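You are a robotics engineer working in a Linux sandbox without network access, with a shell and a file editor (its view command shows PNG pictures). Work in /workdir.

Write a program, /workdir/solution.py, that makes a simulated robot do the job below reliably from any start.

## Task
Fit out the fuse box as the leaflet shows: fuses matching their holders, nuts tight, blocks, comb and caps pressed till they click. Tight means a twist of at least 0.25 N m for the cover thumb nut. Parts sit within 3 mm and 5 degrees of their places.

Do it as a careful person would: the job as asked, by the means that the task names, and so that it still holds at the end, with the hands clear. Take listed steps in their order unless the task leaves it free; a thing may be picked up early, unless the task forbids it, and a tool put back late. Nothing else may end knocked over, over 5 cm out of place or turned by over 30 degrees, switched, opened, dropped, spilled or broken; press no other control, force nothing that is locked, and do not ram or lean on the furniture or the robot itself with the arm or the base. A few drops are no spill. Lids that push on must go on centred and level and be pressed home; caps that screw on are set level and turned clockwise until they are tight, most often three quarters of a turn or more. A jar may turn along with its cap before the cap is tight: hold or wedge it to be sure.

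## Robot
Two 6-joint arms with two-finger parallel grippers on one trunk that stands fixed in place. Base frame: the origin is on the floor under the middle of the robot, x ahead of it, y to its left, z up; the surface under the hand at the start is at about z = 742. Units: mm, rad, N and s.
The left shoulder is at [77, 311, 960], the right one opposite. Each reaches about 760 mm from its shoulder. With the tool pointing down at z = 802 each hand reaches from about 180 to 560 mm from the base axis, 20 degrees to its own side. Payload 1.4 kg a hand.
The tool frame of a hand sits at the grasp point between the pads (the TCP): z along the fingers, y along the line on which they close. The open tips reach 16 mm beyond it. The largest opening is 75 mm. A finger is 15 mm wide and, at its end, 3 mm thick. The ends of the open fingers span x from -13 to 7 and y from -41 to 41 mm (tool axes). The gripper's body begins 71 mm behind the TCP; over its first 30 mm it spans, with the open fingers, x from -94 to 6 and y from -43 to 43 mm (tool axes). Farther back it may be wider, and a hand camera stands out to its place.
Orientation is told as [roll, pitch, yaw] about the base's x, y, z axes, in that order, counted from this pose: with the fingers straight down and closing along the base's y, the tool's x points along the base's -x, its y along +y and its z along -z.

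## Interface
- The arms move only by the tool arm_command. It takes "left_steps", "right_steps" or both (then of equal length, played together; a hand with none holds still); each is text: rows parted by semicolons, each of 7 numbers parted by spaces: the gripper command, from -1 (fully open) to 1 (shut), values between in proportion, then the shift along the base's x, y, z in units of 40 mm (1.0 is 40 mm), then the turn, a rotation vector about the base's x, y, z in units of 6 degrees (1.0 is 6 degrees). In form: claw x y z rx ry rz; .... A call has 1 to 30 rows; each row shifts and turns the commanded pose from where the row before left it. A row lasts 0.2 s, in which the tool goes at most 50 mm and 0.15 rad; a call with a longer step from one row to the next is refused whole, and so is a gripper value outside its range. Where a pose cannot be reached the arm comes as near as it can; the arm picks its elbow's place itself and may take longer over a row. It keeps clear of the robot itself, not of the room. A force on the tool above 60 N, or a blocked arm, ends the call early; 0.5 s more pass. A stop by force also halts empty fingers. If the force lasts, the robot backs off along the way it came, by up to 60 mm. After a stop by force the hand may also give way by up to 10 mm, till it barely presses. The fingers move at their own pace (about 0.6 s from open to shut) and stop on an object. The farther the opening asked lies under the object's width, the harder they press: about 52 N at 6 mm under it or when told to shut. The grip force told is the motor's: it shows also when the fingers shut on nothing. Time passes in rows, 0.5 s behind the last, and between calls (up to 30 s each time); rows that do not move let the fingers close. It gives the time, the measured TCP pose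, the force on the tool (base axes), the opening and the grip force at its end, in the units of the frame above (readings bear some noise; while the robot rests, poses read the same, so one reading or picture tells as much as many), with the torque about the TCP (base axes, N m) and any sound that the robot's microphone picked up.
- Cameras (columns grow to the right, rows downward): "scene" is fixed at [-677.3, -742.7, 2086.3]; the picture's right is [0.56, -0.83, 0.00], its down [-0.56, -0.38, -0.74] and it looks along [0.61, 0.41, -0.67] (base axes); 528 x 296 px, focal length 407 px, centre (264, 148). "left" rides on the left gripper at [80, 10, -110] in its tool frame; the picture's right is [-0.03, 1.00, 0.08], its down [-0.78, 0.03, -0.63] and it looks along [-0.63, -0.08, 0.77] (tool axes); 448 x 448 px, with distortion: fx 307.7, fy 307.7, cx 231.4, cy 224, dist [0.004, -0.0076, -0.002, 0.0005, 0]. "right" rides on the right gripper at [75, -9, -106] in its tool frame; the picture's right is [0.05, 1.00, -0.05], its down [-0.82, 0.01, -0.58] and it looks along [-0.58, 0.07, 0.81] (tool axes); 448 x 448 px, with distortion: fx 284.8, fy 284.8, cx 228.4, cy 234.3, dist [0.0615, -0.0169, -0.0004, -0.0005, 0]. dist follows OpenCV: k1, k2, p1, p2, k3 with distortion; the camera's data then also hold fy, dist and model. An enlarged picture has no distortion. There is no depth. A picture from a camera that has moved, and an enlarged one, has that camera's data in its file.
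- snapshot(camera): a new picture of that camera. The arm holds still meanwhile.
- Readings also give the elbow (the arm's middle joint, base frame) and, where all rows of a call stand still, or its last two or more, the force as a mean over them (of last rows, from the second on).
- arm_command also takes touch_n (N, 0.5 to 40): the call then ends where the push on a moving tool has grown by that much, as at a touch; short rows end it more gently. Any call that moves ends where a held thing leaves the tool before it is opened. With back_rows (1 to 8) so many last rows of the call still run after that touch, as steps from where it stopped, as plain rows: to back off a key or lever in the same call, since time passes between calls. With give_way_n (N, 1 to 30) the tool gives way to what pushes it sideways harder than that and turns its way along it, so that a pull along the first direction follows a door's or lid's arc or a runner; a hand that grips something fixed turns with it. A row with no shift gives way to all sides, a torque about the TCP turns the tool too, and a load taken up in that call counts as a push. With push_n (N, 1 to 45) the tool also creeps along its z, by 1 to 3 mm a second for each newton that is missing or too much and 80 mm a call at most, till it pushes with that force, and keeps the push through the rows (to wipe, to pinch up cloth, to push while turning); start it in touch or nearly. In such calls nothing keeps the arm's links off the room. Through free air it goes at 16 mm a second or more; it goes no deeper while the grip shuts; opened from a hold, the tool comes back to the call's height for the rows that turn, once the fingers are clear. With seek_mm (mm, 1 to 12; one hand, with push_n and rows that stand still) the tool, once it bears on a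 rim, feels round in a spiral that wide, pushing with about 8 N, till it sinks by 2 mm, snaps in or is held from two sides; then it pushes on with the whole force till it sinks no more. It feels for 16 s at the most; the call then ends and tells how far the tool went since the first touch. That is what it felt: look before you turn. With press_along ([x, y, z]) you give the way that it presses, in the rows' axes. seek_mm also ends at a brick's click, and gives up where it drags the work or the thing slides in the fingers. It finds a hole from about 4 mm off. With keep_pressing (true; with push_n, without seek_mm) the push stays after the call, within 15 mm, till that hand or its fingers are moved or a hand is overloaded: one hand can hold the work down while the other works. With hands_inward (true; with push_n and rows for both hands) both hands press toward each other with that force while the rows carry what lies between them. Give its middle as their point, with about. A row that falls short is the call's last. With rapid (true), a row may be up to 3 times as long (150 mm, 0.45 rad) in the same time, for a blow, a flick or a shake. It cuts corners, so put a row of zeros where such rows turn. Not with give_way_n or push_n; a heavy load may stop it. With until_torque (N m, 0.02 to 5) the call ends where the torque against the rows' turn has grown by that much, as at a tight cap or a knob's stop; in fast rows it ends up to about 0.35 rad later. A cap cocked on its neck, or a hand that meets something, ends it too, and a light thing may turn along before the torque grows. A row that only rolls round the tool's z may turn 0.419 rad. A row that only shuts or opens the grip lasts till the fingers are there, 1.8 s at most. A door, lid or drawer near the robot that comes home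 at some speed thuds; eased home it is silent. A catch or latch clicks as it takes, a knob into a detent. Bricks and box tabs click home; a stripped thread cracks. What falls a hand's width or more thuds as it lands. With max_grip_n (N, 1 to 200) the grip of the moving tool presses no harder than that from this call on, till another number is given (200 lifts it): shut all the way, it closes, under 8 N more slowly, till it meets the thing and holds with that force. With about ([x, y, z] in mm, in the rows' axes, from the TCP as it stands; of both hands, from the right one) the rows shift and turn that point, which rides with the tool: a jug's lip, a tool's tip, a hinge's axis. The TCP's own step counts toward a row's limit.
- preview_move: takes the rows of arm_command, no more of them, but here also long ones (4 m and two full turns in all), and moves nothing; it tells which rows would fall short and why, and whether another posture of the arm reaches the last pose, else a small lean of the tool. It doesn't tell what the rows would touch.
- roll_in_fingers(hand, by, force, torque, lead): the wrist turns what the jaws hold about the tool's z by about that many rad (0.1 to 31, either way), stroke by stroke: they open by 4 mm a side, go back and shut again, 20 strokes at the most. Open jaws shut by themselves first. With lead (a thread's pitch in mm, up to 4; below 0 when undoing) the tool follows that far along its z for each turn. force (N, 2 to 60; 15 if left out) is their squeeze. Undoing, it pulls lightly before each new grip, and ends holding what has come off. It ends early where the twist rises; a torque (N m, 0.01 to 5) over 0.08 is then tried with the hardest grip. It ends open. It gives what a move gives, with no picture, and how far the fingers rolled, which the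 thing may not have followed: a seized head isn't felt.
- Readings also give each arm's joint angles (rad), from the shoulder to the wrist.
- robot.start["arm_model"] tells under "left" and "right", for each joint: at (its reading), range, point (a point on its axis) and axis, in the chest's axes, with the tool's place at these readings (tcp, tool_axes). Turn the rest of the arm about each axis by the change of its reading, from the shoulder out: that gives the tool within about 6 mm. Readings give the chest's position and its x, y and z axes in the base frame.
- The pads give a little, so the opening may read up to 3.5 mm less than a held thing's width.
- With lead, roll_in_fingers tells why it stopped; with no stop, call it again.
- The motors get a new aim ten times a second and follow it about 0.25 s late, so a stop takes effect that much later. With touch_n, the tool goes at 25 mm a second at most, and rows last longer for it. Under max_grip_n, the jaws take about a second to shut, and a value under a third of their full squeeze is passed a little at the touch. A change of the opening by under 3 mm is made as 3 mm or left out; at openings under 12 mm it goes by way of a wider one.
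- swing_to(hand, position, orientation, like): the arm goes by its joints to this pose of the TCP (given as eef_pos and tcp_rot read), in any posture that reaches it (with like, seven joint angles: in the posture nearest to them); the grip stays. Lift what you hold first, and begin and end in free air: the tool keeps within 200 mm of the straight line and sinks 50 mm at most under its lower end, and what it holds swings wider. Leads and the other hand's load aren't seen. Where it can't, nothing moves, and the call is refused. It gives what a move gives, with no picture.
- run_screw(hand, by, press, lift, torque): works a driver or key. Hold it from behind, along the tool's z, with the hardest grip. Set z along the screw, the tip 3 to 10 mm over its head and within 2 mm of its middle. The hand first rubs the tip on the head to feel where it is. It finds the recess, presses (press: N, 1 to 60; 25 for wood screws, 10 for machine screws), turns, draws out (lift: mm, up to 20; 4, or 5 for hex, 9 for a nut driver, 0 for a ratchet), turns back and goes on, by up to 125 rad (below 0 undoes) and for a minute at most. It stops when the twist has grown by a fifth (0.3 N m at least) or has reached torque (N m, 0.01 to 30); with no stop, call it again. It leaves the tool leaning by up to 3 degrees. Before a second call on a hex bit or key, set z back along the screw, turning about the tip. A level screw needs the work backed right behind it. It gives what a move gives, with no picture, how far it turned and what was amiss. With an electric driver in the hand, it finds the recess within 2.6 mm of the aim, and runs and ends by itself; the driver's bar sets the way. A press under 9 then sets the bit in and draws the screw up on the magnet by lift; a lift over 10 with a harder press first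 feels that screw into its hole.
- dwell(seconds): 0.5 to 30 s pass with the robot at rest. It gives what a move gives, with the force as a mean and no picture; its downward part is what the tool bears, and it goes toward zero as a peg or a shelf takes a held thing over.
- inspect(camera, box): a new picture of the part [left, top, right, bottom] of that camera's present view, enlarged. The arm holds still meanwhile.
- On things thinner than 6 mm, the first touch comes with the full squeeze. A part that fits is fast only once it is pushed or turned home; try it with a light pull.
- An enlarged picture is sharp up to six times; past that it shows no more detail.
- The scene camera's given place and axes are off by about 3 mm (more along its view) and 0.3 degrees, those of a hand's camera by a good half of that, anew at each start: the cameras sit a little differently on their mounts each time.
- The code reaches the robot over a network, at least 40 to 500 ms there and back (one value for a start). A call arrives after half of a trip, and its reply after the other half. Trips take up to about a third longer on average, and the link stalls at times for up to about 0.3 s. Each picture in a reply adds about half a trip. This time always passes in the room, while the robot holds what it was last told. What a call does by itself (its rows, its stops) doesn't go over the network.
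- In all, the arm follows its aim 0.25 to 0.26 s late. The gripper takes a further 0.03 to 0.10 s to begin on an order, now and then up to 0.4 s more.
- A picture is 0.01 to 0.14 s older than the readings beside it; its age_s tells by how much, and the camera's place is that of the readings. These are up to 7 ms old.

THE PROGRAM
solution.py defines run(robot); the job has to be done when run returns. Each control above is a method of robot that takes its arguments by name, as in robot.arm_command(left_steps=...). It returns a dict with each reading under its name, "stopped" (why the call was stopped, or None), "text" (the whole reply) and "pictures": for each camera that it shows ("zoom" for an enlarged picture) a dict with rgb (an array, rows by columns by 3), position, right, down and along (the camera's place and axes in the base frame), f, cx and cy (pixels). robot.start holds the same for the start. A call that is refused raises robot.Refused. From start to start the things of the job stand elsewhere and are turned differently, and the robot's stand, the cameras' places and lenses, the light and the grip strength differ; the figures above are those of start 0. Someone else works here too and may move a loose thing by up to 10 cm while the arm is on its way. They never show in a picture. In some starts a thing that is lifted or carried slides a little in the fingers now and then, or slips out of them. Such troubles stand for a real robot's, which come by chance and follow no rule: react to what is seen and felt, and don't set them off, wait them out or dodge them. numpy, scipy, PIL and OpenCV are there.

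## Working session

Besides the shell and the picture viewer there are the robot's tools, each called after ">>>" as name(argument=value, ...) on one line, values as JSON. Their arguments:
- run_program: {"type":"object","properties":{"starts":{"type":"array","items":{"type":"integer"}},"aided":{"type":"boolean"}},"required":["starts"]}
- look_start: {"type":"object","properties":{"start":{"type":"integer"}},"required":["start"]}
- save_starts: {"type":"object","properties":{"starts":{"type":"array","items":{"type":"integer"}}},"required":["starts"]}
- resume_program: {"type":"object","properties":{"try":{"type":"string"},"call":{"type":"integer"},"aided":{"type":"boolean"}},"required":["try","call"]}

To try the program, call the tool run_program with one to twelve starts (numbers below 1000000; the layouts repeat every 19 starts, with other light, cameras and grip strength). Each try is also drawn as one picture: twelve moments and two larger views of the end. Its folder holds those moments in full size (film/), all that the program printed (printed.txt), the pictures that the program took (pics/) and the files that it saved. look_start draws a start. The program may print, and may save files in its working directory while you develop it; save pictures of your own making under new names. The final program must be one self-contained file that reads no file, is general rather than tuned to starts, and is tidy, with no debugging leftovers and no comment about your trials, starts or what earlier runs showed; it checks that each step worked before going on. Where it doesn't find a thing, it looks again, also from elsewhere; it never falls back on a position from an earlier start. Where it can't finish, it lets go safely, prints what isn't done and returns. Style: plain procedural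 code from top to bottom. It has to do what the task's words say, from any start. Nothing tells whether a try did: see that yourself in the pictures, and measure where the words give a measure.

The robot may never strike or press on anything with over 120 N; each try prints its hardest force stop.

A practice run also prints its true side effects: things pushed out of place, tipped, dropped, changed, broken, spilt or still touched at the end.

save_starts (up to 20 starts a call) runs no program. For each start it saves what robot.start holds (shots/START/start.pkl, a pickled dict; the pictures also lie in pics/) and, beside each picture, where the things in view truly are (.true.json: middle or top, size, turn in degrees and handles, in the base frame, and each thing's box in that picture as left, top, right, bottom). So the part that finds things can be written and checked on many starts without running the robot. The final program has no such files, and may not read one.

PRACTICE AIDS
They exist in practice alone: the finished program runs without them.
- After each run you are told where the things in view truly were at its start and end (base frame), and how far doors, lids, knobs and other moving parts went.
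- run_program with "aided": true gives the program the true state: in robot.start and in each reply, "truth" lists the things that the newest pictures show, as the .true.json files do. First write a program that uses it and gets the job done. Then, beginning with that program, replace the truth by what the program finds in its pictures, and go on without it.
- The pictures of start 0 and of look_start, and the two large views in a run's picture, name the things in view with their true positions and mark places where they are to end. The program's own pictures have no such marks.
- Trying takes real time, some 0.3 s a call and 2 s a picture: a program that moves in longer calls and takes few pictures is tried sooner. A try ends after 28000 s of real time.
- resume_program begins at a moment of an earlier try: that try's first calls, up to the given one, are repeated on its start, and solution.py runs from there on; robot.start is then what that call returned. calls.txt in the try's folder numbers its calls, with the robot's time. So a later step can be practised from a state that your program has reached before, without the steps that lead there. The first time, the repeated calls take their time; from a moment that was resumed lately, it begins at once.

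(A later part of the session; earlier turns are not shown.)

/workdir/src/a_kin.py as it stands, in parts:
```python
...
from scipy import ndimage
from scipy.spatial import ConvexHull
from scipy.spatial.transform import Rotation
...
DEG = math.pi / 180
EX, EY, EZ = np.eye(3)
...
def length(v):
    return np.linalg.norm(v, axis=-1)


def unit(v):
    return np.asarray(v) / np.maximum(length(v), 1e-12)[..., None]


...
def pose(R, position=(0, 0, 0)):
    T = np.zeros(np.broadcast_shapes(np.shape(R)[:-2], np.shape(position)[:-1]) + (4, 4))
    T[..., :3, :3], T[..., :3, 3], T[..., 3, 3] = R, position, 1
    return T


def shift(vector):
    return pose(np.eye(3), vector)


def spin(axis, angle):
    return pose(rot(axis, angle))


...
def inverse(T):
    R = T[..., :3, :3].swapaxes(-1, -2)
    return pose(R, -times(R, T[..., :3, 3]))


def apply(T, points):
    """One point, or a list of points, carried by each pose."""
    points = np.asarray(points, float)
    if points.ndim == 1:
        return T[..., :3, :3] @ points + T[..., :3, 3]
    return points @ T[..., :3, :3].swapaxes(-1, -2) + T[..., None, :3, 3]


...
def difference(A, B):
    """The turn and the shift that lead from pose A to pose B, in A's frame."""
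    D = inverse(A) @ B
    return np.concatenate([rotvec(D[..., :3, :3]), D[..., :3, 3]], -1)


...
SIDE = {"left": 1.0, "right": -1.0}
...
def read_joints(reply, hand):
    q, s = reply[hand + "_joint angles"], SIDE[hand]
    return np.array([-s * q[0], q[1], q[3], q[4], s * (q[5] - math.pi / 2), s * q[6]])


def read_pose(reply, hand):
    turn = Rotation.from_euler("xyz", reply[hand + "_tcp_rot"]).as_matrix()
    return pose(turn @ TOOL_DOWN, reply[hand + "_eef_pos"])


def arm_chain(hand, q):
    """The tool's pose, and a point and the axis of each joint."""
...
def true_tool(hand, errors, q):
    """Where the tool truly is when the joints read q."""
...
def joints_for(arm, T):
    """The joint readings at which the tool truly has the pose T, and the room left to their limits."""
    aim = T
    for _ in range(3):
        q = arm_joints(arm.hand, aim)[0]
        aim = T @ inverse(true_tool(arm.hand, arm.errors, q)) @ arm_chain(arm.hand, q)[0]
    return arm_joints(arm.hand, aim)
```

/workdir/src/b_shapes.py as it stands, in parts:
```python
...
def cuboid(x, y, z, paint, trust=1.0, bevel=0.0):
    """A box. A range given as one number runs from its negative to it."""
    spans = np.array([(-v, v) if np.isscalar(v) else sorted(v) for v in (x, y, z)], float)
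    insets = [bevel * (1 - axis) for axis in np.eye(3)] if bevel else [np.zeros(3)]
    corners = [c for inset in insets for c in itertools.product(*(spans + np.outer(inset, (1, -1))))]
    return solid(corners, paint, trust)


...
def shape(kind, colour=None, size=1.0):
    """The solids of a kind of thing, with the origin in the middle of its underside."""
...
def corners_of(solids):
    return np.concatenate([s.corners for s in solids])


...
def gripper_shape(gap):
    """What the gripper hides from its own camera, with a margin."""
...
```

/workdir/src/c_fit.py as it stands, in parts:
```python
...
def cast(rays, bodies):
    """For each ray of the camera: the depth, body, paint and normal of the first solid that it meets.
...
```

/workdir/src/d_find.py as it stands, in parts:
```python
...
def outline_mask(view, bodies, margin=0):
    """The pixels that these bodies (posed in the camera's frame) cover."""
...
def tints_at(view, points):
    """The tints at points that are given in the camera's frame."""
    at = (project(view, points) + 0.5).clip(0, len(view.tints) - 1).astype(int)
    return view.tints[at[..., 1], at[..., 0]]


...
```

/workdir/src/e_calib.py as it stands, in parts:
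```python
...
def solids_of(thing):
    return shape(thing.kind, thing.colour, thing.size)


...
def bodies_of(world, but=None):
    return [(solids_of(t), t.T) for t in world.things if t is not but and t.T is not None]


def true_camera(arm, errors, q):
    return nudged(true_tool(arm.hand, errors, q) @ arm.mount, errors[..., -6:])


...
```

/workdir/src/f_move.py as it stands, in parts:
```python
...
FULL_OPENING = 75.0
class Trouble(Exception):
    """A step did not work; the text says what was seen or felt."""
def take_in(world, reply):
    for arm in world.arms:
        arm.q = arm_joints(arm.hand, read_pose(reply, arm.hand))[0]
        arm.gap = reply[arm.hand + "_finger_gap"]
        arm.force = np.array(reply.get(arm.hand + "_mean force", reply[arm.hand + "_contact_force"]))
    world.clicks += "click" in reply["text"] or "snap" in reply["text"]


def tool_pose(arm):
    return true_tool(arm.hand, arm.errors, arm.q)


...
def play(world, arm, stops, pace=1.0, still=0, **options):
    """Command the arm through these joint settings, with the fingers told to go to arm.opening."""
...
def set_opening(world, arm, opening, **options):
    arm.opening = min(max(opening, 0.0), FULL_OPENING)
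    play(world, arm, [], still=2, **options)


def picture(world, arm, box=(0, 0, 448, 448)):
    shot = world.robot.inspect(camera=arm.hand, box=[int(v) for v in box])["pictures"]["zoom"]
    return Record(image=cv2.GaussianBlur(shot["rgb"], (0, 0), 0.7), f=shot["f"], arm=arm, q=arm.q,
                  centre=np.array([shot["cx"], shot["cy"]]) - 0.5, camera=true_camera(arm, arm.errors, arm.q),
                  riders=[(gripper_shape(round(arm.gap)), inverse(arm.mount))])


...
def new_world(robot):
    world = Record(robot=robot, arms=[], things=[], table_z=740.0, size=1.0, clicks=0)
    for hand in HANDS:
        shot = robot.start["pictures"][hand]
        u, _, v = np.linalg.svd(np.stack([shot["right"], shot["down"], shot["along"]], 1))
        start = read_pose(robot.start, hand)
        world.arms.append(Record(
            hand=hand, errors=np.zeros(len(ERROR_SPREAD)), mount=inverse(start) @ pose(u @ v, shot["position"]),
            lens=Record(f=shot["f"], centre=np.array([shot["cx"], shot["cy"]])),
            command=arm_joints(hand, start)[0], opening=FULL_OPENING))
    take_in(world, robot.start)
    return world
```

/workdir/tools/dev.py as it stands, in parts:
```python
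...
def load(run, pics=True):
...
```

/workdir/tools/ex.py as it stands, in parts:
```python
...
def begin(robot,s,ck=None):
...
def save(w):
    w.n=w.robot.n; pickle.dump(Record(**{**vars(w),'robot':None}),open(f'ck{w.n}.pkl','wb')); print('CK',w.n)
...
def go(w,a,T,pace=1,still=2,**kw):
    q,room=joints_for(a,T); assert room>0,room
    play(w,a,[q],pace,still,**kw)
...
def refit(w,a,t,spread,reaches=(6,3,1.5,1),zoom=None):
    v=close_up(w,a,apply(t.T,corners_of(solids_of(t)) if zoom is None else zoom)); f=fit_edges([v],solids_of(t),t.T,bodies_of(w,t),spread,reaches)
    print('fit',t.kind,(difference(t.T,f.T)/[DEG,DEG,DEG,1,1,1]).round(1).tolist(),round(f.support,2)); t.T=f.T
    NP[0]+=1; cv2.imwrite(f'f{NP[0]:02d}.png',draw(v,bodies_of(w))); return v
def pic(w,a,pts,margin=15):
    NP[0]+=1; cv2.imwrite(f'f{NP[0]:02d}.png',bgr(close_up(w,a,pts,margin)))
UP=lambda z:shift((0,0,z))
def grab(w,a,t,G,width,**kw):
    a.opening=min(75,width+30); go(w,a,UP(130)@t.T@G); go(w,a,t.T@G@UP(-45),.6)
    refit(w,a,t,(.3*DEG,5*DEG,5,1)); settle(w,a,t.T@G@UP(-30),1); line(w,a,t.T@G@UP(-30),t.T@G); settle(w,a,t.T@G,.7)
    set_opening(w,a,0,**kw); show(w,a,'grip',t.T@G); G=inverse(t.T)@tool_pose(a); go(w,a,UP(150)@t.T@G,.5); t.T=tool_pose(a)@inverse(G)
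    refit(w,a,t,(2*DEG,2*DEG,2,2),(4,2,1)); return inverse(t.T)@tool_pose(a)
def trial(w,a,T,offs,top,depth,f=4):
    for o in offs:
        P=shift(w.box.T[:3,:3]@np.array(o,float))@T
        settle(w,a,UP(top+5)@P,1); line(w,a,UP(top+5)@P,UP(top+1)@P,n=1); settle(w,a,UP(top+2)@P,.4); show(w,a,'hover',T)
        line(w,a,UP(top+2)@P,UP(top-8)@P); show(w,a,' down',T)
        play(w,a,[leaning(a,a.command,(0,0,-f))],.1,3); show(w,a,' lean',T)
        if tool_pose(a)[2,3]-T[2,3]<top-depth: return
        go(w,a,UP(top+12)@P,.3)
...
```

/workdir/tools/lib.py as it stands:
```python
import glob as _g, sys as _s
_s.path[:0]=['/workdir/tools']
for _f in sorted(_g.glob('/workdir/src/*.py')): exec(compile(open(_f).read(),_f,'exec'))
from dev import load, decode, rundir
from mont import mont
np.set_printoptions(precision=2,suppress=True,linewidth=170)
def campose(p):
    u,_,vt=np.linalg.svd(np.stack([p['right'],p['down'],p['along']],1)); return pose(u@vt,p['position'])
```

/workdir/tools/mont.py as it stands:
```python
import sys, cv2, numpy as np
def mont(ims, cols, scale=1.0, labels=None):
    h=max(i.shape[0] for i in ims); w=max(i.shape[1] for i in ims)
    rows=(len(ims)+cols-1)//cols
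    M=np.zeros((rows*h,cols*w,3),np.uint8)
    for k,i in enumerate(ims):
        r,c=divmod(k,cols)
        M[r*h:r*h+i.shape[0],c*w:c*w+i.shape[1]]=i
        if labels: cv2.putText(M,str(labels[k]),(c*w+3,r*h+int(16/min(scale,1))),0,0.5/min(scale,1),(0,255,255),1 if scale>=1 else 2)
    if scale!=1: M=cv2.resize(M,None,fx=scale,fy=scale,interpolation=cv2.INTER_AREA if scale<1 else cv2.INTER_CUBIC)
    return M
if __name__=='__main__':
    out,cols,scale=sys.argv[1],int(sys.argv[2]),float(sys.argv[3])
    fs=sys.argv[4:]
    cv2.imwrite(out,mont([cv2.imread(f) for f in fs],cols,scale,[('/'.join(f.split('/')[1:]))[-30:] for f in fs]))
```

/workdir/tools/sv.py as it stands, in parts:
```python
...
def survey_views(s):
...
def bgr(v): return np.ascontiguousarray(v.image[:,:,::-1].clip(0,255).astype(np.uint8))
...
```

```bash
cd /workdir && cat > /tmp/t3.py <<'E'
import sys; sys.path[:0]=['/workdir/tools']
from lib import *
K=[1e3,1e3,1e3,1,1,1]; A=[];B=[];C=[]
for s in (1,2,3,4,5,6):
  L=load(f'runs/008_start{s}',False)
  for h in HANDS:
    M=[];N=[];O=[]
    for e in L:
        if 'left_eef_pos' in e[3]: last=e[3]
        if e[1]=='inspect' and e[2]['camera']==h: c=campose(e[3]['pictures']['zoom']); J=arm_chain(h,read_joints(last,h))[0]; M.append(inverse(read_pose(last,h))@c); N.append(inverse(J)@c); O.append(inverse(J)@read_pose(last,h))
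    for X,Y in ((M,A),(N,B),(O,C)):
        d=difference(inverse(X[0]),inverse(np.array(X)))*K; Y+=list(d-d.mean(0))
print('pose-cam',np.std(A,0),'\njoint-cam',np.std(B,0),'\njoint-pose',np.std(C,0)); print(np.array(A[:6]))
print({k:v for k,v in L[4][3]['pictures']['zoom'].items() if k!='rgb'})
print(L[3][3]['text'], list(L[3][3]['pictures']))
E
python3 /tmp/t3.py
```

```text
pose-cam [0.95 0.98 0.74 0.28 0.2  0.2 ] 
joint-cam [1.13 1.03 0.94 0.34 0.29 0.3 ] 
joint-pose [0.96 0.93 0.99 0.26 0.26 0.28]
[[-0.86  1.21 -1.2   0.02 -0.23  0.04]
 [-0.86  1.21 -1.2   0.02 -0.23  0.04]
 [-0.86  1.21 -1.2   0.02 -0.23  0.04]
 [ 1.79  0.36  0.21  0.27 -0.18  0.14]
 [ 1.79  0.36  0.21  0.27 -0.18  0.14]
 [ 1.79  0.36  0.21  0.27 -0.18  0.14]]
{'position': array([ 255.7,  445.6, 1099.9]), 'right': array([-0.08,  0.99,  0.12]), 'down': array([0.87, 0.01, 0.49]), 'along': array([ 0.49,  0.15, -0.86]), 'f': 289.0, 'cx': 216.9, 'cy': 223.3, 'age_s': 0.049}
time: 6.1
left_eef_pos: [319.6, 460.2, 984.7]
left_tcp_rot: [0.145, 0.089, 0.124]
left_contact_force: [-1.2, -0.1, -0.2]
left_mean force: [-2.31, -1.51, -1.24]
left_ft_torque: [-0.03, -0.05, 0.05]
left_finger_gap: 74.9
left_grasp_force: 0.1
left_joint angles: [-0.421, 0.318, 0.0, 1.463, 1.405, 1.735, -0.302]
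left_elbow: [153.2, 341.9, 1211.0]
right_eef_pos: [150.2, -540.6, 1019.9]
right_tcp_rot: [-0.004, -0.006, -1.197]
right_contact_force: [0.7, 1.0, -0.9]
right_mean force: [-0.25, 1.5, -0.9]
right_ft_torque: [0.0, 0.01, -0.01]
right_finger_gap: 74.9
right_grasp_force: 0.0
right_joint angles: [-1.208, 0.113, 0.0, 1.545, 1.477, 1.574, -0.012]
right_elbow: [78.2, -346.8, 1222.1]
left joints allow a turn about the tool's z of: [1.745, -2.443]
chest position: [-0.1, -0.1, 960.1]
chest axes: [[1.0, 0.0, 0.0], [0.0, 1.0, 0.0], [0.0, 0.0, 1.0]] []
```

```bash
cd /workdir && cat > /tmp/t4.py <<'E'
import sys; sys.path[:0]=['/workdir/tools']
from sv import *
arms,views,tr=survey_views(2)
cv2.imwrite('/tmp/m.png',mont([bgr(views[k]) for k in (3,18,9)],3))
for s in range(19):
    T={}
    import json,glob
    for f in glob.glob(f'shots/{s}/pics/*.true.json')+glob.glob(f'shots/{s+19}/pics/*.true.json'):
        for a in json.load(open(f))['things']: T[a['name']]=a
    print(s,*[(n[-4:],*map(int,T[n]['centre'][:2]),int(T[n]['yaw'])) for n in ('fuse box base','fuse box cover','busbar comb') if n in T])
E
python3 /tmp/t4.py
```

```text
0 ('over', 516, -317, -105) ('comb', 717, 250, 80)
1 ('over', 543, -195, -77) ('comb', 731, 316, 59)
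2 ('base', 511, 121, -86) ('over', 530, -151, -79) ('comb', 691, 450, -3)
3 ('base', 599, 124, -84) ('over', 609, -160, -84) ('comb', 506, 408, 143)
4 ('over', 580, -353, -88) ('comb', 328, 125, 35)
5 ('over', 668, -246, -89) ('comb', 785, 381, 86)
6 ('base', 538, 53, -87) ('over', 547, -213, -83) ('comb', 415, 411, -179)
7 ('base', 506, -34, -114) ('over', 582, -302, -87) ('comb', 713, 166, 85)
8 ('base', 532, -6, -108) ('over', 579, -288, 89) ('comb', 278, 202, -44)
9 ('over', 596, -255, -102) ('comb', 772, 295, -37)
10 ('over', 528, -295, -76) ('comb', 684, 288, -75)
11 ('base', 511, -8, -85) ('over', 646, -351, -19) ('comb', 606, 348, -84)
12 ('base', 537, -16, -88) ('over', 615, -296, -108) ('comb', 698, 445, -132)
13 ('base', 511, 65, -92) ('over', 637, -204, -75) ('comb', 757, 339, 47)
14 ('over', 515, -287, -95) ('comb', 767, 329, 156)
15 ('over', 496, -247, -109) ('comb', 652, 13, -109)
16 ('over', 572, -135, -80) ('comb', 515, 593, -17)
17 ('over', 678, -357, -79) ('comb', 765, 197, 12)
18 ('over', 673, -403, -112) ('comb', 491, 444, 37)
```

View /tmp/m.png

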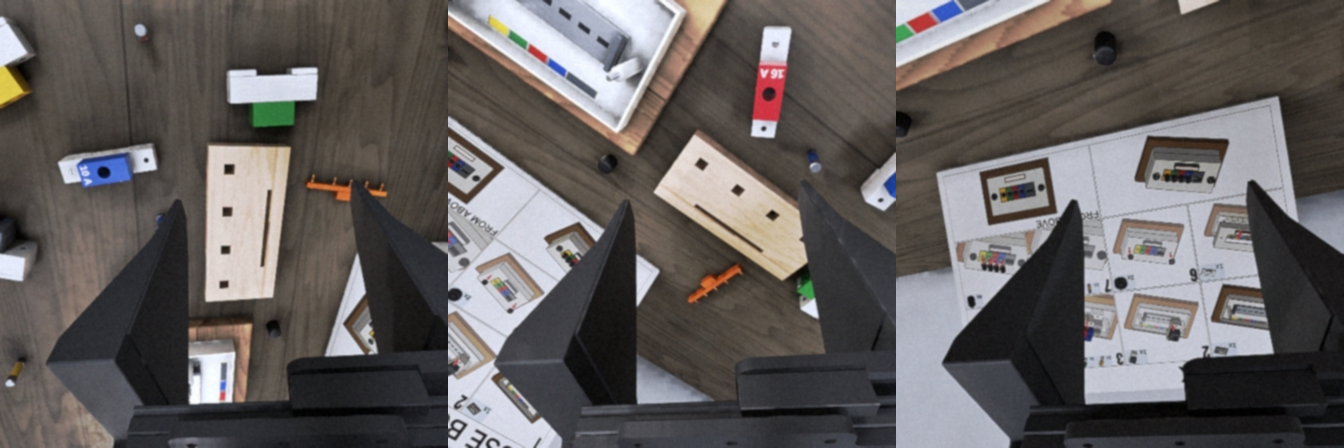

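```bash
cd /workdir && cat > solution.py <<'E'
import sys; sys.path[:0]=['/workdir/tools']
from ex import *
def run(robot):
    w=begin(robot,2,'/workdir/runs/013_start2/ck122.pkl'); a,b=w.arms; s=w.size; h=w.things[4]; f=w.things[-1]; f.T=h.T@UP(29.8*s); c=w.things[1]
    park=lambda r:go(w,r,pose(rot(EZ,1.2*SIDE[r.hand])@TOOL_DOWN,(150,540*SIDE[r.hand],1020)))
    go(w,a,UP(80)@tool_pose(a)); park(a)
    if c.T[0,1]<0: c.T=c.T@HALF_TURN
    seat=lambda:w.box.T@UP(RIM_Z*s)
    opts=[(min(joints_for(b,T@G)[1] for T in (c.T,seat(),UP(90)@seat()))-.0*abs(l),l,k,G) for l in range(-60,61,10) for k in (0,1) for G in [shift(np.array([0,-45.85,39])*s)@spin(EY,l*DEG)@spin(EZ,k*math.pi)@pose(TOOL_DOWN)@UP(-11)]]
    o=max(opts,key=lambda o:o[0]); print(o[:3]); g=grab(w,b,c,o[3],15); save(w)
    go(w,b,UP(90)@seat()@g); go(w,b,UP(55)@seat()@g,.4); c.T=tool_pose(b)@inverse(g)
    refit(w,b,c,(2*DEG,2*DEG,2,2),(3,1.5,1)); g=inverse(c.T)@tool_pose(b); refit(w,b,w.box,(1*DEG,2*DEG,5,3)); w.g=g; save(w)
    trial(w,b,seat()@g,[(0,0,0),(1.5,0,0),(-1.5,0,0),(0,1.5,0),(0,-1.5,0)],17,10,3); pic(w,b,apply(seat(),corners_of(solids_of(c)))); save(w)
    set_opening(w,b,40); go(w,b,UP(100)@tool_pose(b),.5); c.T=seat(); refit(w,b,w.box,(1*DEG,2*DEG,5,3)); c.T=seat(); refit(w,b,c,(2*DEG,2*DEG,2,2)); save(w)
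E
```

```text
(no output)
```

>>> resume_program(try="013_start2", call=122)

```text
start 2: the program crashed; ended at 178 s after 0 calls; force stops 0; side effects: none; picture: runs/017_start2/film.png
truly, at the start (base frame, mm): red cartridge fuse middle [444.0, 589.0, 754.0], turned -2.0 degrees; green cartridge fuse middle [418.0, 646.0, 754.0], turned -116.0 degrees; yellow cartridge fuse middle [289.0, 185.0, 754.0], turned 39.0 degrees; fuse box cover middle [530.0, -151.0, 758.0], turned -79.0 degrees; blue fuse holder middle [413.0, 466.0, 762.0], turned -77.0 degrees; red fuse holder middle [442.0, 316.0, 762.0], turned -53.0 degrees; fuse cap middle [644.0, 2.0, 746.0], turned -54.0 degrees; green fuse holder middle [576.0, 547.0, 746.0], turned -81.0 degrees; fuse cap middle [366.0, -207.0, 746.0], turned -3.0 degrees; yellow fuse holder middle [308.0, 539.0, 746.0], turned -58.0 degrees; fuse cap middle [497.0, -313.0, 746.0], turned 67.0 degrees; isolator block middle [283.0, 373.0, 753.0], turned 78.0 degrees; busbar comb middle [691.0, 450.0, 740.0], turned -3.0 degrees; cover thumb nut middle [376.0, -78.0, 742.0], turned 99.0 degrees; cover thumb nut middle [663.0, -104.0, 742.0], turned 52.0 degrees; fuse box base middle [511.0, 121.0, 780.0], turned -86.0 degrees
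truly, at the end (base frame, mm): red cartridge fuse middle [509.0, 95.0, 810.0], turned -68.0 degrees; fuse box cover middle [529.0, -156.0, 758.0], turned -79.0 degrees; blue fuse holder middle [413.0, 466.0, 762.0], turned -77.0 degrees; red fuse holder middle [510.0, 94.0, 787.0], turned -88.0 degrees; fuse cap middle [644.0, 2.0, 746.0], turned -54.0 degrees; fuse cap middle [366.0, -207.0, 746.0], turned -3.0 degrees; fuse cap middle [497.0, -313.0, 746.0], turned 67.0 degrees; isolator block middle [283.0, 373.0, 753.0], turned 78.0 degrees; cover thumb nut middle [376.0, -78.0, 742.0], turned 99.0 degrees; cover thumb nut middle [663.0, -104.0, 742.0], turned 52.0 degrees; fuse box base middle [509.0, 101.0, 780.0], turned -88.0 degrees; fuse box leaflet middle [823.0, 174.0, 864.0], turned -91.0 degrees; fuse rack middle [564.0, 395.0, 745.0], turned -86.0 degrees
Traceback (most recent call last):
  File "solution.py", line 6, in run
    go(w,a,UP(80)@tool_pose(a)); park(a)
    ~~^^^^^^^^^^^^^^^^^^^^^^^^^
  File "/workdir/tools/ex.py", line 25, in go
    q,room=joints_for(a,T); assert room>0,room
                                   ^^^^^^
AssertionError: -0.24840810346499986
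```

```bash
cd /workdir && sed -i 's/go(w,a,UP(80)@tool_pose(a)); park(a)/go(w,a,shift((-60,40,20))@tool_pose(a)); park(a)/' solution.py
```

```text
(no output)
```

>>> resume_program(try="013_start2", call=122)

```text
start 2: the program ran to its end; ended at 324 s after 107 calls; force stops 0; side effects: none; picture: runs/018_start2/film.png
truly, at the start (base frame, mm): red cartridge fuse middle [444.0, 589.0, 754.0], turned -2.0 degrees; green cartridge fuse middle [418.0, 646.0, 754.0], turned -116.0 degrees; yellow cartridge fuse middle [289.0, 185.0, 754.0], turned 39.0 degrees; fuse box cover middle [530.0, -151.0, 758.0], turned -79.0 degrees; blue fuse holder middle [413.0, 466.0, 762.0], turned -77.0 degrees; red fuse holder middle [442.0, 316.0, 762.0], turned -53.0 degrees; fuse cap middle [644.0, 2.0, 746.0], turned -54.0 degrees; green fuse holder middle [576.0, 547.0, 746.0], turned -81.0 degrees; fuse cap middle [366.0, -207.0, 746.0], turned -3.0 degrees; yellow fuse holder middle [308.0, 539.0, 746.0], turned -58.0 degrees; fuse cap middle [497.0, -313.0, 746.0], turned 67.0 degrees; isolator block middle [283.0, 373.0, 753.0], turned 78.0 degrees; busbar comb middle [691.0, 450.0, 740.0], turned -3.0 degrees; cover thumb nut middle [376.0, -78.0, 742.0], turned 99.0 degrees; cover thumb nut middle [663.0, -104.0, 742.0], turned 52.0 degrees; fuse box base middle [511.0, 121.0, 780.0], turned -86.0 degrees
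truly, at the end (base frame, mm): blue cartridge fuse middle [466.0, 400.0, 754.0], turned -46.0 degrees; red cartridge fuse middle [509.0, 95.0, 810.0], turned -68.0 degrees; green cartridge fuse middle [418.0, 646.0, 754.0], turned -116.0 degrees; fuse box cover middle [506.0, 104.0, 819.0], turned -90.0 degrees; blue fuse holder middle [413.0, 466.0, 762.0], turned -77.0 degrees; red fuse holder middle [510.0, 94.0, 787.0], turned -88.0 degrees; fuse cap middle [644.0, 2.0, 746.0], turned -54.0 degrees; green fuse holder middle [576.0, 547.0, 746.0], turned -81.0 degrees; fuse cap middle [366.0, -207.0, 746.0], turned -3.0 degrees; yellow fuse holder middle [308.0, 539.0, 746.0], turned -58.0 degrees; fuse cap middle [497.0, -313.0, 746.0], turned 67.0 degrees; isolator block middle [283.0, 373.0, 753.0], turned 78.0 degrees; busbar comb middle [691.0, 450.0, 740.0], turned -3.0 degrees; cover thumb nut middle [663.0, -104.0, 742.0], turned 52.0 degrees; fuse box base middle [509.0, 101.0, 780.0], turned -88.0 degrees; fuse rack middle [564.0, 395.0, 745.0], turned -86.0 degrees
(np.float64(0.34256923388202787), 50, 1)
fit cover [-0.3, -0.4, -0.8, 8.4, -4.0, -0.3] 0.88
grip [-0.6, 0.1, -0.5, [-0.0, -0.0, -0.0]] F [0, -1, 0] gap 38.4
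fit cover [-1.8, -0.1, 3.4, 1.1, -5.4, 0.3] 0.41
CK 143
fit cover [1.4, -0.5, 0.5, -0.4, -0.2, -0.1] 0.34
fit box [0.0, -0.1, -0.3, 0.5, 1.3, -0.5] 0.45
CK 147
hover [-0.3, 0.1, 18.4, [-0.0, 0.1, -0.0]] F [2, 2, -2] gap 38.4
 down [-1.4, 1.2, 16.9, [0.5, 0.4, -0.0]] F [-1, -1, 0] gap 38.4
 lean [-1.2, 1.3, 15.9, [0.4, 0.3, 0.1]] F [-1, -2, 4] gap 38.4
hover [1.2, 1.1, 21.6, [0.1, 0.2, -0.1]] F [2, 1, -2] gap 38.4
 down [-0.9, 3.1, 16.9, [0.6, 0.6, -0.0]] F [-1, -1, -1] gap 38.4
 lean [-1.0, 3.0, 15.6, [0.9, 0.7, 0.1]] F [-1, -1, 3] gap 38.4
hover [-1.1, 0.6, 18.6, [0.1, -0.0, 0.1]] F [0, 0, -3] gap 38.4
 down [-2.3, 1.2, 17.0, [0.2, 0.2, 0.1]] F [-1, -2, 1] gap 38.4
 lean [-2.3, 0.8, 15.9, [0.5, 0.3, -0.0]] F [-1, -1, 3] gap 38.4
hover [0.0, 2.1, 17.7, [0.1, 0.1, 0.1]] F [-1, -1, -3] gap 38.4
 down [-1.6, 3.5, 16.7, [0.7, 0.6, 0.0]] F [1, 0, 0] gap 38.4
 lean [-1.0, 3.2, 15.6, [0.8, 0.6, 0.1]] F [-1, -1, 2] gap 38.4
hover [-0.6, -0.7, 19.5, [0.1, -0.0, -0.0]] F [0, 0, -2] gap 38.4
 down [-2.4, 2.3, 16.4, [1.2, 0.8, 0.0]] F [2, 0, 1] gap 38.4
 lean [-2.1, 1.8, 15.6, [1.1, 0.7, 0.1]] F [1, 0, 1] gap 38.4
CK 225
fit box [-0.3, -0.6, -0.3, 1.5, -0.6, -0.6] 0.48
fit cover [0.3, 0.2, -0.1, 4.4, -2.3, -1.4] 0.35
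CK 229
```

```bash
cd /workdir && python3 tools/mont.py /tmp/m.png 3 1 runs/018_start2/f0[1-5].png runs/018_start2/f07.png
```

```text
(no output)
```

View /tmp/m.png

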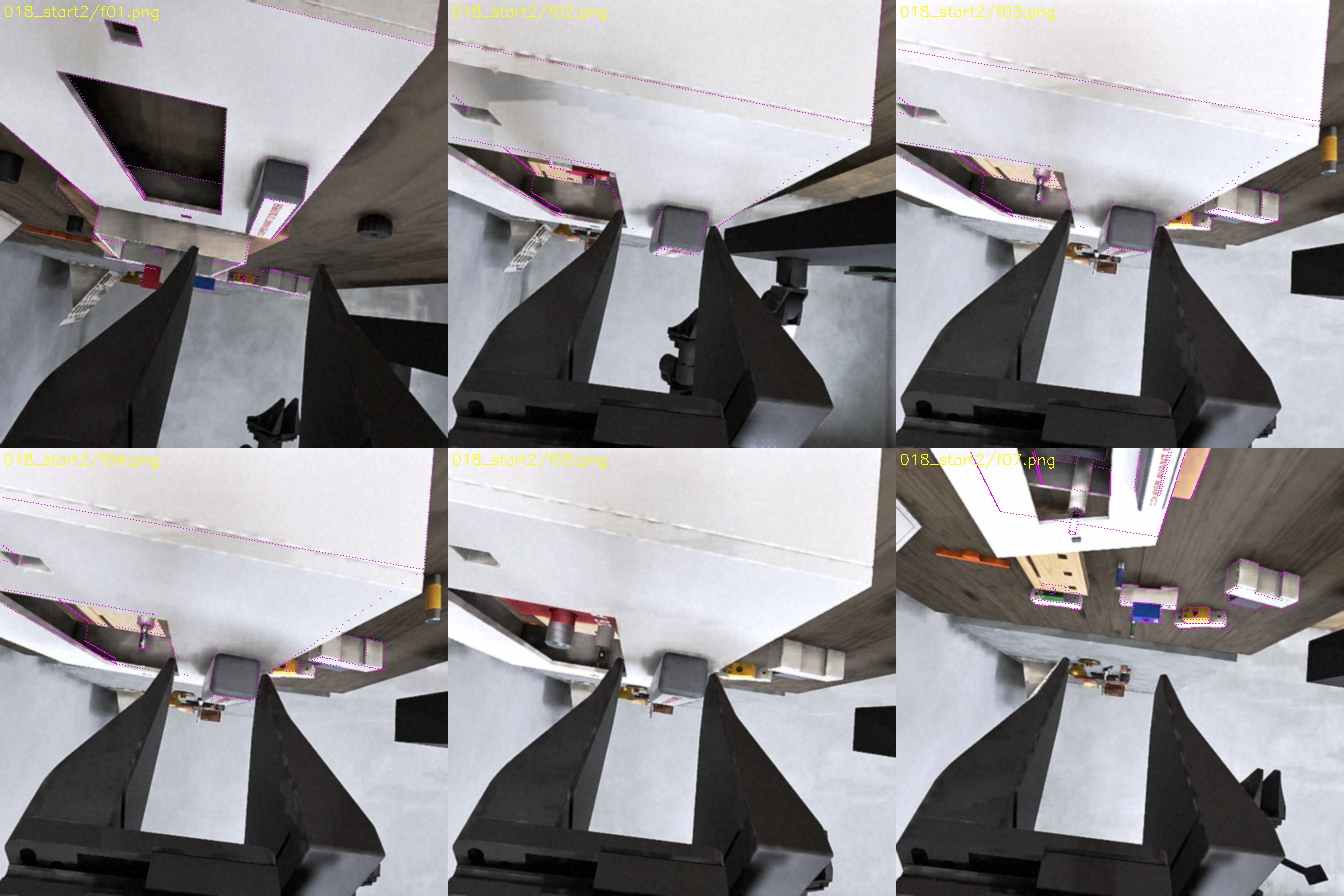

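```bash
cd /workdir
cat > src/g_room.py <<'E'


# ---------------------------------------------------------------------------
# Room to move: height maps of all that stands about, against balls that cover a hand and its arm
# ---------------------------------------------------------------------------
MAP_CORNER, MAP_SIZE = np.array([-200, -1000]), np.array([1300, 2000])
TIGHT, EASY, HAND_BALL, ARM_BALL = 1, 4, 11, 45
ROBOT_BODY = [cuboid((-150, 150), 420, (0, 905), "black"), rod(0, 0, 90, (0, 2000), "black"),
              rod(60, 300, 60, (0, 1010), "black"), rod(60, -300, 60, (0, 1010), "black")]
UNEXPLORED = [cuboid((150, 1100), 900, (0, 860), "black"), cuboid((700, 1100), 900, (0, 1050), "black")]
TUCKED = np.array([0.0, 1.4, 1.3])


def other_arm(world, arm):
    return world.arms[arm is world.arms[0]]


def height_maps(floor, bodies):
    """For each size of ball: the least height of its centre, in tenths of a mm, over each square mm."""
    slabs = []
    for solids, T in bodies:
        for s in solids:
            corners = apply(T, s.corners)
            low, high = corners[:, 2].min(), corners[:, 2].max()
            if s.paint == "paper":
                foot, ridge = corners[corners[:, 2] < low + 50], corners[corners[:, 2] > high - 50]
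                slabs += [(low + (t + 0.02) * (high - low), (foot[:, None] * (1 - t) + ridge * t).reshape(-1, 3))
                          for t in np.arange(0, 1, 0.02)]
            else:
                slabs.append((high, corners))
    maps = {radius: np.full(MAP_SIZE[::-1], 10 * (floor + (TIGHT if radius == EASY else radius)), np.int16)
            for radius in (TIGHT, EASY, HAND_BALL, ARM_BALL)}
    for top, corners in sorted(slabs, key=lambda slab: slab[0]):
        outline = cv2.convexHull((16 * (corners[:, :2] - MAP_CORNER)).astype(np.int32))
        for radius, heights in maps.items():
            level = int(10 * (top + (TIGHT if radius == EASY else radius)))
            cv2.fillConvexPoly(heights, outline, level, shift=4)
            cv2.polylines(heights, [outline], True, level, max(2 * radius - 2, 1), shift=4)
    return maps


def surroundings(world, but=None):
    return height_maps(world.table_z, bodies_of(world, but) + [(ROBOT_BODY + world.unexplored, np.eye(4))])


def headroom(heights, centres):
    at = (centres[..., :2] - MAP_CORNER + 0.5).astype(int).clip(0, MAP_SIZE - 1)
    return (centres[..., 2] - 0.1 * heights[at[..., 1], at[..., 0]]).min(-1)


def spaced(low, high, step):
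    return np.linspace(low, high, math.ceil(length(np.atleast_1d(np.subtract(high, low))) / step) + 1)


@functools.lru_cache(None)
def gripper_balls(opening):
    """Points on the ends of the fingers, and the centres of larger balls for the rest of the gripper."""
    def fingers(levels, inset, step):
        return [(x, side * (opening / 2 + y), z) for z in levels for side in (-1, 1)
                for x in spaced(np.interp(z, (-55, -25, 0, 16), (-92, -50, -25, -5)) + inset, 6.5 - inset, step)
                for y in (inset, np.interp(z, (-45, -15, 16), (23, 8.5, 3)) - inset)]

    body = list(itertools.product(spaced(-88, 0, 18), spaced(-37, 37, 19), (-77, -97)))
    return np.array(fingers((16, 12, 7, 1, -6, -14), 0, 7)), np.array(fingers((-25, -39, -53, -66), 6, 17) + body)


def hand_balls(arm, opening):
    tips, body = gripper_balls(round(opening))
    camera = apply(arm.mount, list(itertools.product((-8, 8), (-8, 8), (-18, -2))))
    return tips, np.concatenate([body, camera, spaced(camera.mean(0), (0, 0, -125), 15)])


def arm_balls(arm, q):
    T, points, _ = arm_chain(arm.hand, q)
    forearm = [points[..., 2, :] * t + points[..., 3, :] * (1 - t) for t in np.linspace(0, 1, 7)]
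    return np.stack(forearm + [points[..., 3:5, :].mean(-2), points[..., 4, :], apply(T, (-44, 0, -130))], -2)


def arm_cloud(arm, q, opening):
    """An arm as a searchable cloud of balls of the hand's size."""
    shell = (ARM_BALL - HAND_BALL) * unit(list(itertools.product((-1, 0, 1), repeat=3)))
    hand = apply(true_tool(arm.hand, arm.errors, q), np.concatenate(hand_balls(arm, opening)))
    return cKDTree(np.concatenate([hand, (arm_balls(arm, q)[:, None] + shell).reshape(-1, 3)]))


def outline_points(thing, step=10):
    return np.concatenate([spaced(edge[0], edge[1], step) for s in solids_of(thing) for edge in s.edges[:40]])


def clearance(arm, q, opening, maps, tip_ball=TIGHT, cloud=None, load=None):
    """How far (mm) the arm keeps clear of everything at each joint setting. A load is points in the tool's frame."""
    T = true_tool(arm.hand, arm.errors, q)
    tips, body = hand_balls(arm, opening)
    tips = tips if load is None else np.concatenate([tips, load])
    room = np.full(q.shape[:-1], 100.0)
    for centres, radius in ((apply(T, tips), tip_ball), (apply(T, body), HAND_BALL), (arm_balls(arm, q), ARM_BALL)):
        room = np.minimum(room, headroom(maps[radius], centres))
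        if cloud:
            room = np.minimum(room, cloud.query(centres, distance_upper_bound=radius + 45)[0].min(-1) - radius - HAND_BALL)
    return room


def travel(world, arm, goal):
    """Move to a joint setting by the shortest way that stays clear, drawing the arm up and in as far as needed."""
    other = other_arm(world, arm)
    maps, cloud = surroundings(world, arm.held), arm_cloud(other, other.q, other.gap)
    load = apply(inverse(arm.grasp), outline_points(arm.held)) if arm.held else None

    def drawn_in(q, share):
        return np.concatenate([q[:1], q[1:4] + share * (TUCKED - q[1:4]), q[4:]])

    def narrowest(stops):
        path = np.concatenate([spaced(a, b, 0.03) for a, b in zip([arm.q] + stops, stops)])
        room = clearance(arm, path, max(arm.gap, arm.opening), maps, HAND_BALL, cloud, load)
        return (room - np.linspace(min(room[0] - 3, 20), min(room[-1] - 3, 20), len(room))).min()

    ways = []
    for shares in sorted(itertools.product((0, 0.2, 0.5, 1), repeat=2), key=sum):
        stops = [drawn_in(q, share) for q, share in zip((arm.q, goal), shares) if share] + [goal]
        ways.append((narrowest(stops), stops))
        if ways[-1][0] >= 0:
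            break
    room, stops = max(ways, key=lambda way: way[0])
    if room < -15:
        raise Trouble(f"the {arm.hand} arm has no clear way")
    play(world, arm, stops, 0.7 if arm.held else 1.0, 2)


def park(world, arm):
    goal = np.array([1.2 * SIDE[arm.hand], *TUCKED, 0, 0])
    if length(arm.q - goal) > 0.1:
        travel(world, arm, goal)


def strain(room):
    """A cost that grows as the joints come near their limits."""
    return np.where(room > 0.02, 0.03 / np.maximum(room, 0.02), np.inf)


def share_seen(eye, points, bodies):
    """The share of these points that the bodies leave in sight of an eye."""
    depth = cast(points - eye, [(solids, shift(-eye) @ T) for solids, T in bodies])[0]
    return np.mean(depth > 1 - 2 / length(points - eye))


def viewpoint(world, arm, points, dislike, distance, but=None, roll=None):
    """Joints at which the hand's camera sees these points beyond its fingers, from about this distance.

    Dislike gives a cost for each direction from the points to the camera."""
    other, centre = other_arm(world, arm), points.mean(0)
    grid = np.array([(around, down, twist, distance * factor) for down in np.arange(0, 81, 10) * DEG
                     for around in np.linspace(0, 2 * math.pi, int(1 + 24 * math.sin(down)), endpoint=False)
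                     for twist in np.arange(0, 360, 24) * DEG for factor in (1, 1.25, 1.6)])
    cameras = shift(centre) @ spin(EZ, grid[:, 0]) @ spin(EY, math.pi + grid[:, 1]) @ spin(EZ, grid[:, 2])
    cameras = cameras @ shift(-grid[:, 3:] * EZ) @ spin(EX, -0.32)
    q, room = joints_for(arm, cameras @ inverse(arm.mount))
    eyes = cameras[:, :3, 3]
    cost = dislike(unit(eyes - centre)) + grid[:, 3] / distance + strain(room - 0.05)
    cost += 0.05 * length(q - arm.q) if roll is None else 0.3 * np.abs(q[:, 5] - roll)
    maps, cloud = surroundings(world), arm_cloud(other, other.q, other.gap)
    bodies, choices = bodies_of(world, but) + [hand_body(other)], []
    for batch in np.array_split(np.argsort(cost)[:np.isfinite(cost).sum()], 12):
        for k in batch[clearance(arm, q[batch], FULL_OPENING, maps, HAND_BALL, cloud) > 25]:
            if choices and cost[k] > min(choices)[0]:
                return q[min(choices)[1]]
            choices.append((cost[k] + 2 * (1 - share_seen(eyes[k], points, bodies)), k))
    if not choices:
        raise Trouble(f"the {arm.hand} camera has no place to look from")
    return q[min(choices)[1]]


def look_from(world, arm, points, direction, distance, but=None, roll=None):
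    """With the other arm out of the way, bring the camera to look at these points from about this direction."""
    park(world, other_arm(world, arm))
    arm.opening = FULL_OPENING
    travel(world, arm, viewpoint(world, arm, np.array(points), lambda d: 2 * length(d - unit(direction)), distance, but, roll))
E
python3 - <<'E'
import re
def sub(f,a,b):
    s=open(f).read(); assert a in s,(f,a); open(f,'w').write(s.replace(a,b))
sub('/workdir/src/a_kin.py','import ConvexHull','import ConvexHull, cKDTree')
sub('/workdir/src/f_move.py','''def picture(world, arm, box=(0, 0, 448, 448)):
    shot = world.robot.inspect(camera=arm.hand, box=[int(v) for v in box])["pictures"]["zoom"]
    return Record(image=cv2.GaussianBlur(shot["rgb"], (0, 0), 0.7), f=shot["f"], arm=arm, q=arm.q,
                  centre=np.array([shot["cx"], shot["cy"]]) - 0.5, camera=true_camera(arm, arm.errors, arm.q),
                  riders=[(gripper_shape(round(arm.gap)), inverse(arm.mount))])
''','''def hand_body(arm):
    """What a hand hides from the other hand's camera."""
    x, y, z = arm.mount[:3, 3]
    behind = [rod(-44, 0, 42, (-215, -100), "black", 0), cuboid((0, x + 25), (y - 20, y + 20), (z - 35, z + 15), "black", 0)]
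    return gripper_shape(round(arm.gap)) + behind, tool_pose(arm)


def picture(world, arm, box=(0, 0, 448, 448)):
    shot = world.robot.inspect(camera=arm.hand, box=[int(v) for v in box])["pictures"]["zoom"]
    camera, (solids, T) = true_camera(arm, arm.errors, arm.q), hand_body(other_arm(world, arm))
    riders = [(gripper_shape(round(arm.gap)), inverse(tool_pose(arm)) @ camera), (solids, inverse(T) @ camera)]
    return Record(image=cv2.GaussianBlur(shot["rgb"], (0, 0), 0.7), f=shot["f"], arm=arm, q=arm.q,
                  centre=np.array([shot["cx"], shot["cy"]]) - 0.5, camera=camera,
                  riders=[(solids, inverse(P)) for solids, P in riders if unit(inverse(P)[:3, 3])[2] > 0.5])
''')
sub('/workdir/src/f_move.py','size=1.0, clicks=0)','size=1.0, clicks=0, unexplored=UNEXPLORED)')
sub('/workdir/src/f_move.py','opening=FULL_OPENING))','opening=FULL_OPENING, held=None))')
sub('/workdir/src/f_move.py','''    world.clicks +=''','''        if arm.held:
            arm.held.T = tool_pose(arm) @ inverse(arm.grasp)
    world.clicks +=''')
sub('/workdir/src/g_room.py','''def other_arm(world, arm):
    return world.arms[arm is world.arms[0]]


''','')
sub('/workdir/src/f_move.py','''def tool_pose(arm):''','''def other_arm(world, arm):
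    return world.arms[arm is world.arms[0]]


def tool_pose(arm):''')
E
cat > tools/ed.py <<'E'
import glob
def sub(f,a,b):
    f=glob.glob(f'/workdir/src/{f}*')[0] if '/' not in f else f
    s=open(f).read(); assert s.count(a)==1,(f,a,s.count(a)); open(f,'w').write(s.replace(a,b))
def redef(name,text):
    """replace top-level function name (with decorators) by text"""
    import ast
    for f in glob.glob('/workdir/src/*.py'):
        s=open(f).read(); L=s.split('\n')
        for n in ast.parse(s).body:
            if isinstance(n,ast.FunctionDef) and n.name==name:
                a=min([n.lineno]+[d.lineno for d in n.decorator_list])-1
                new=text.strip('\n').split('\n') if text.strip() else []
                open(f,'w').write('\n'.join(L[:a]+new+L[n.end_lineno+(0 if new else 2):])); return
    raise KeyError(name)
E
cat > /tmp/t5.py <<'E'
import sys; sys.path[:0]=['/workdir/tools']
from sv import *
r=Record(start=pickle.load(open('shots/2/start.pkl','rb'))); w=new_world(r); a=w.arms[0]; w.arms[1].q=np.array([-1.2,*TUCKED,0,0])
print(tool_pose(w.arms[1])[:3,3],[len(x) for x in hand_balls(a,75)])
cov=np.zeros((150,70)); G=np.stack(np.meshgrid(np.arange(70)*10+150,np.arange(150)*10-750,[750]),-1)[:,:,0]
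for x,y,roll in ((300,600,-30),(520,620,-70),(720,580,-50),(740,380,0),(740,180,-30),(740,-10,50),(540,-20,90),(520,200,40),(520,400,-40),(300,400,30),(300,200,0),(300,0,-40)):
    t=time.time(); q=viewpoint(w,a,np.array([[x,y,740.]]),lambda d:2*length(d-EZ),360,roll=roll*DEG); C=true_camera(a,a.errors,q)
    print((q/DEG).round(),C[:3,3].round(),arm_chain('left',q)[0][:3,3].round(),round(time.time()-t,2))
    v=Record(image=np.zeros((448,448,3)),f=a.lens.f,centre=a.lens.centre); m=~outline_mask(v,[(gripper_shape(75),inverse(a.mount))]); m[[0,-1]]=m[:,[0,-1]]=0; m[256:]=0; v.tints=m; cov+=tints_at(v,apply(inverse(C),G.reshape(-1,3))).reshape(cov.shape)
cov=(cov+cov[::-1]).astype(int)
for row in cov[75::5,::3].T[::-1]: print(''.join(map(lambda v:str(min(v,9)),row)),end=' | ')
E
python3 /tmp/t5.py
```

```text
[ 173.82 -592.77 1088.81] [132, 163]
[ 31.  26.  80.  74.  19. -77.] [ 300.  600. 1100.] [335. 573. 970.] 0.08
[ 19.  45.  53.  69.  21. -90.] [ 469.  583. 1095.] [509. 558. 966.] 0.07
[ 16.  47.  60.  39.  10. -96.] [ 540.  580. 1052.] [616. 538. 946.] 0.07
[ -6.  49.  54.  47.  22. -76.] [ 560.  380. 1052.] [636. 338. 946.] 0.07
[ -21.   51.   50.   51.   17. -106.] [ 624.  222. 1078.] [646. 167. 954.] 0.07
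[ -9.  38.  65.  47. -25.  73.] [ 473.  101. 1085.] [564. 111. 983.] 0.07
[-20.  36.  69.  61. -18.  85.] [ 424.   22. 1078.] [478.  50. 955.] 0.07
[ 11.  29.  80.  69. -25.  86.] [ 469.  237. 1095.] [475. 266. 960.] 0.07
[ -5.  40.  57.  78.  18. -90.] [ 520.  400. 1100.] [524. 356. 970.] 0.06
[ 55.  -9. 121.  73. -18.  91.] [ 300.  400. 1100.] [260. 419. 970.] 0.07
[-52.   3. 109.  72.  18. -65.] [ 300.  200. 1100.] [286. 158. 970.] 0.07
[-72.  15.  95.  64.  18. -95.] [ 300.    0. 1100.] [259. -17. 970.] 0.07
655432112211110 | 444422122211110 | 444543221212210 | 445533321211220 | 645445432311221 | 445443432311221 | 445332342211221 | 445222332222221 | 434323322222221 | 434323322222221 | 234223332122231 | 233313221141121 | 223212221123122 | 232221121233122 | 422321112343321 | 443322112343331 | 323432122443332 | 233442422343331 | 233331322212211 | 233332323211111 | 233242332221110 | 213222232221110 | 213123233221100 | 210123212211100 | 
```

```bash
cd /workdir && sed -i 's/else 0.3 \* np.abs(q\[:, 5\] - roll)/else 0.6 * np.abs(q[:, 5] - roll)/' src/g_room.py && sed -i 's/lambda d:2\*length(d-EZ),360/lambda d:2*length(d-unit(arm_base("left")+(-x,-y,0))),360/; s/for x,y,roll in .*/for x,y,roll in ((290,630,-30),(500,630,-60),(720,600,-30),(740,390,0),(740,190,-20),(740,0,40),(540,-20,90),(520,200,30),(520,420,-20),(300,420,30),(300,220,0),(300,0,-30)):/' /tmp/t5.py && python3 /tmp/t5.py
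```

```text
[ 173.82 -592.77 1088.81] [132, 163]
[ 36.  21.  87.  67.  22. -31.] [ 228.  523. 1078.] [293. 569. 966.] 0.09
[ 23.  28.  81.  49.  21. -50.] [ 344.  540. 1052.] [439. 556. 954.] 0.07
[ 11.  45.  46.  59.  24. -47.] [ 453.  489. 1085.] [ 563.  499. 1004.] 0.07
[ 3. 42. 64. 42. 10. -4.] [468. 345. 971.] [594. 365. 922.] 0.07
[-12.  42.  63.  42.   9.  -6.] [468. 235. 971.] [594. 214. 922.] 0.07
[ -8.  38.  65.  47. -26.  72.] [ 473.  111. 1085.] [564. 121. 983.] 0.06
[-15.  18. 110.  25. -26.  96.] [ 384.   70. 1052.] [444.  80. 929.] 0.06
[-10.  25.  78.  66.   2.  24.] [ 340.  200. 1052.] [440. 217. 960.] 0.07
[ 13.  25.  78.  63.   4. -22.] [ 340.  420. 1052.] [443. 419. 962.] 0.07
[ 68.  -8. 123.  69. -22.  34.] [ 184.  378. 1078.] [207. 433. 955.] 0.07
[-25.  -5. 111.  72.   7.  -4.] [ 184.  262. 1078.] [265. 232. 971.] 0.06
[-64.  17.  89.  68.  14. -29.] [ 238.  107. 1078.] [263.  26. 970.] 0.07
656643222222222 | 667753222232221 | 877633222232231 | 886653222232231 | 886353342232431 | 885353343332332 | 864333243333443 | 664433233434441 | 666523244444431 | 656442234434421 | 555332243334321 | 664232243343321 | 653233244333312 | 553223244332322 | 441133343222321 | 433221233332211 | 421221123231111 | 431211123222111 | 443211121222111 | 443211111222111 | 443211111222111 | 432111011222111 | 232110011111000 | 223100011100000 | 
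```

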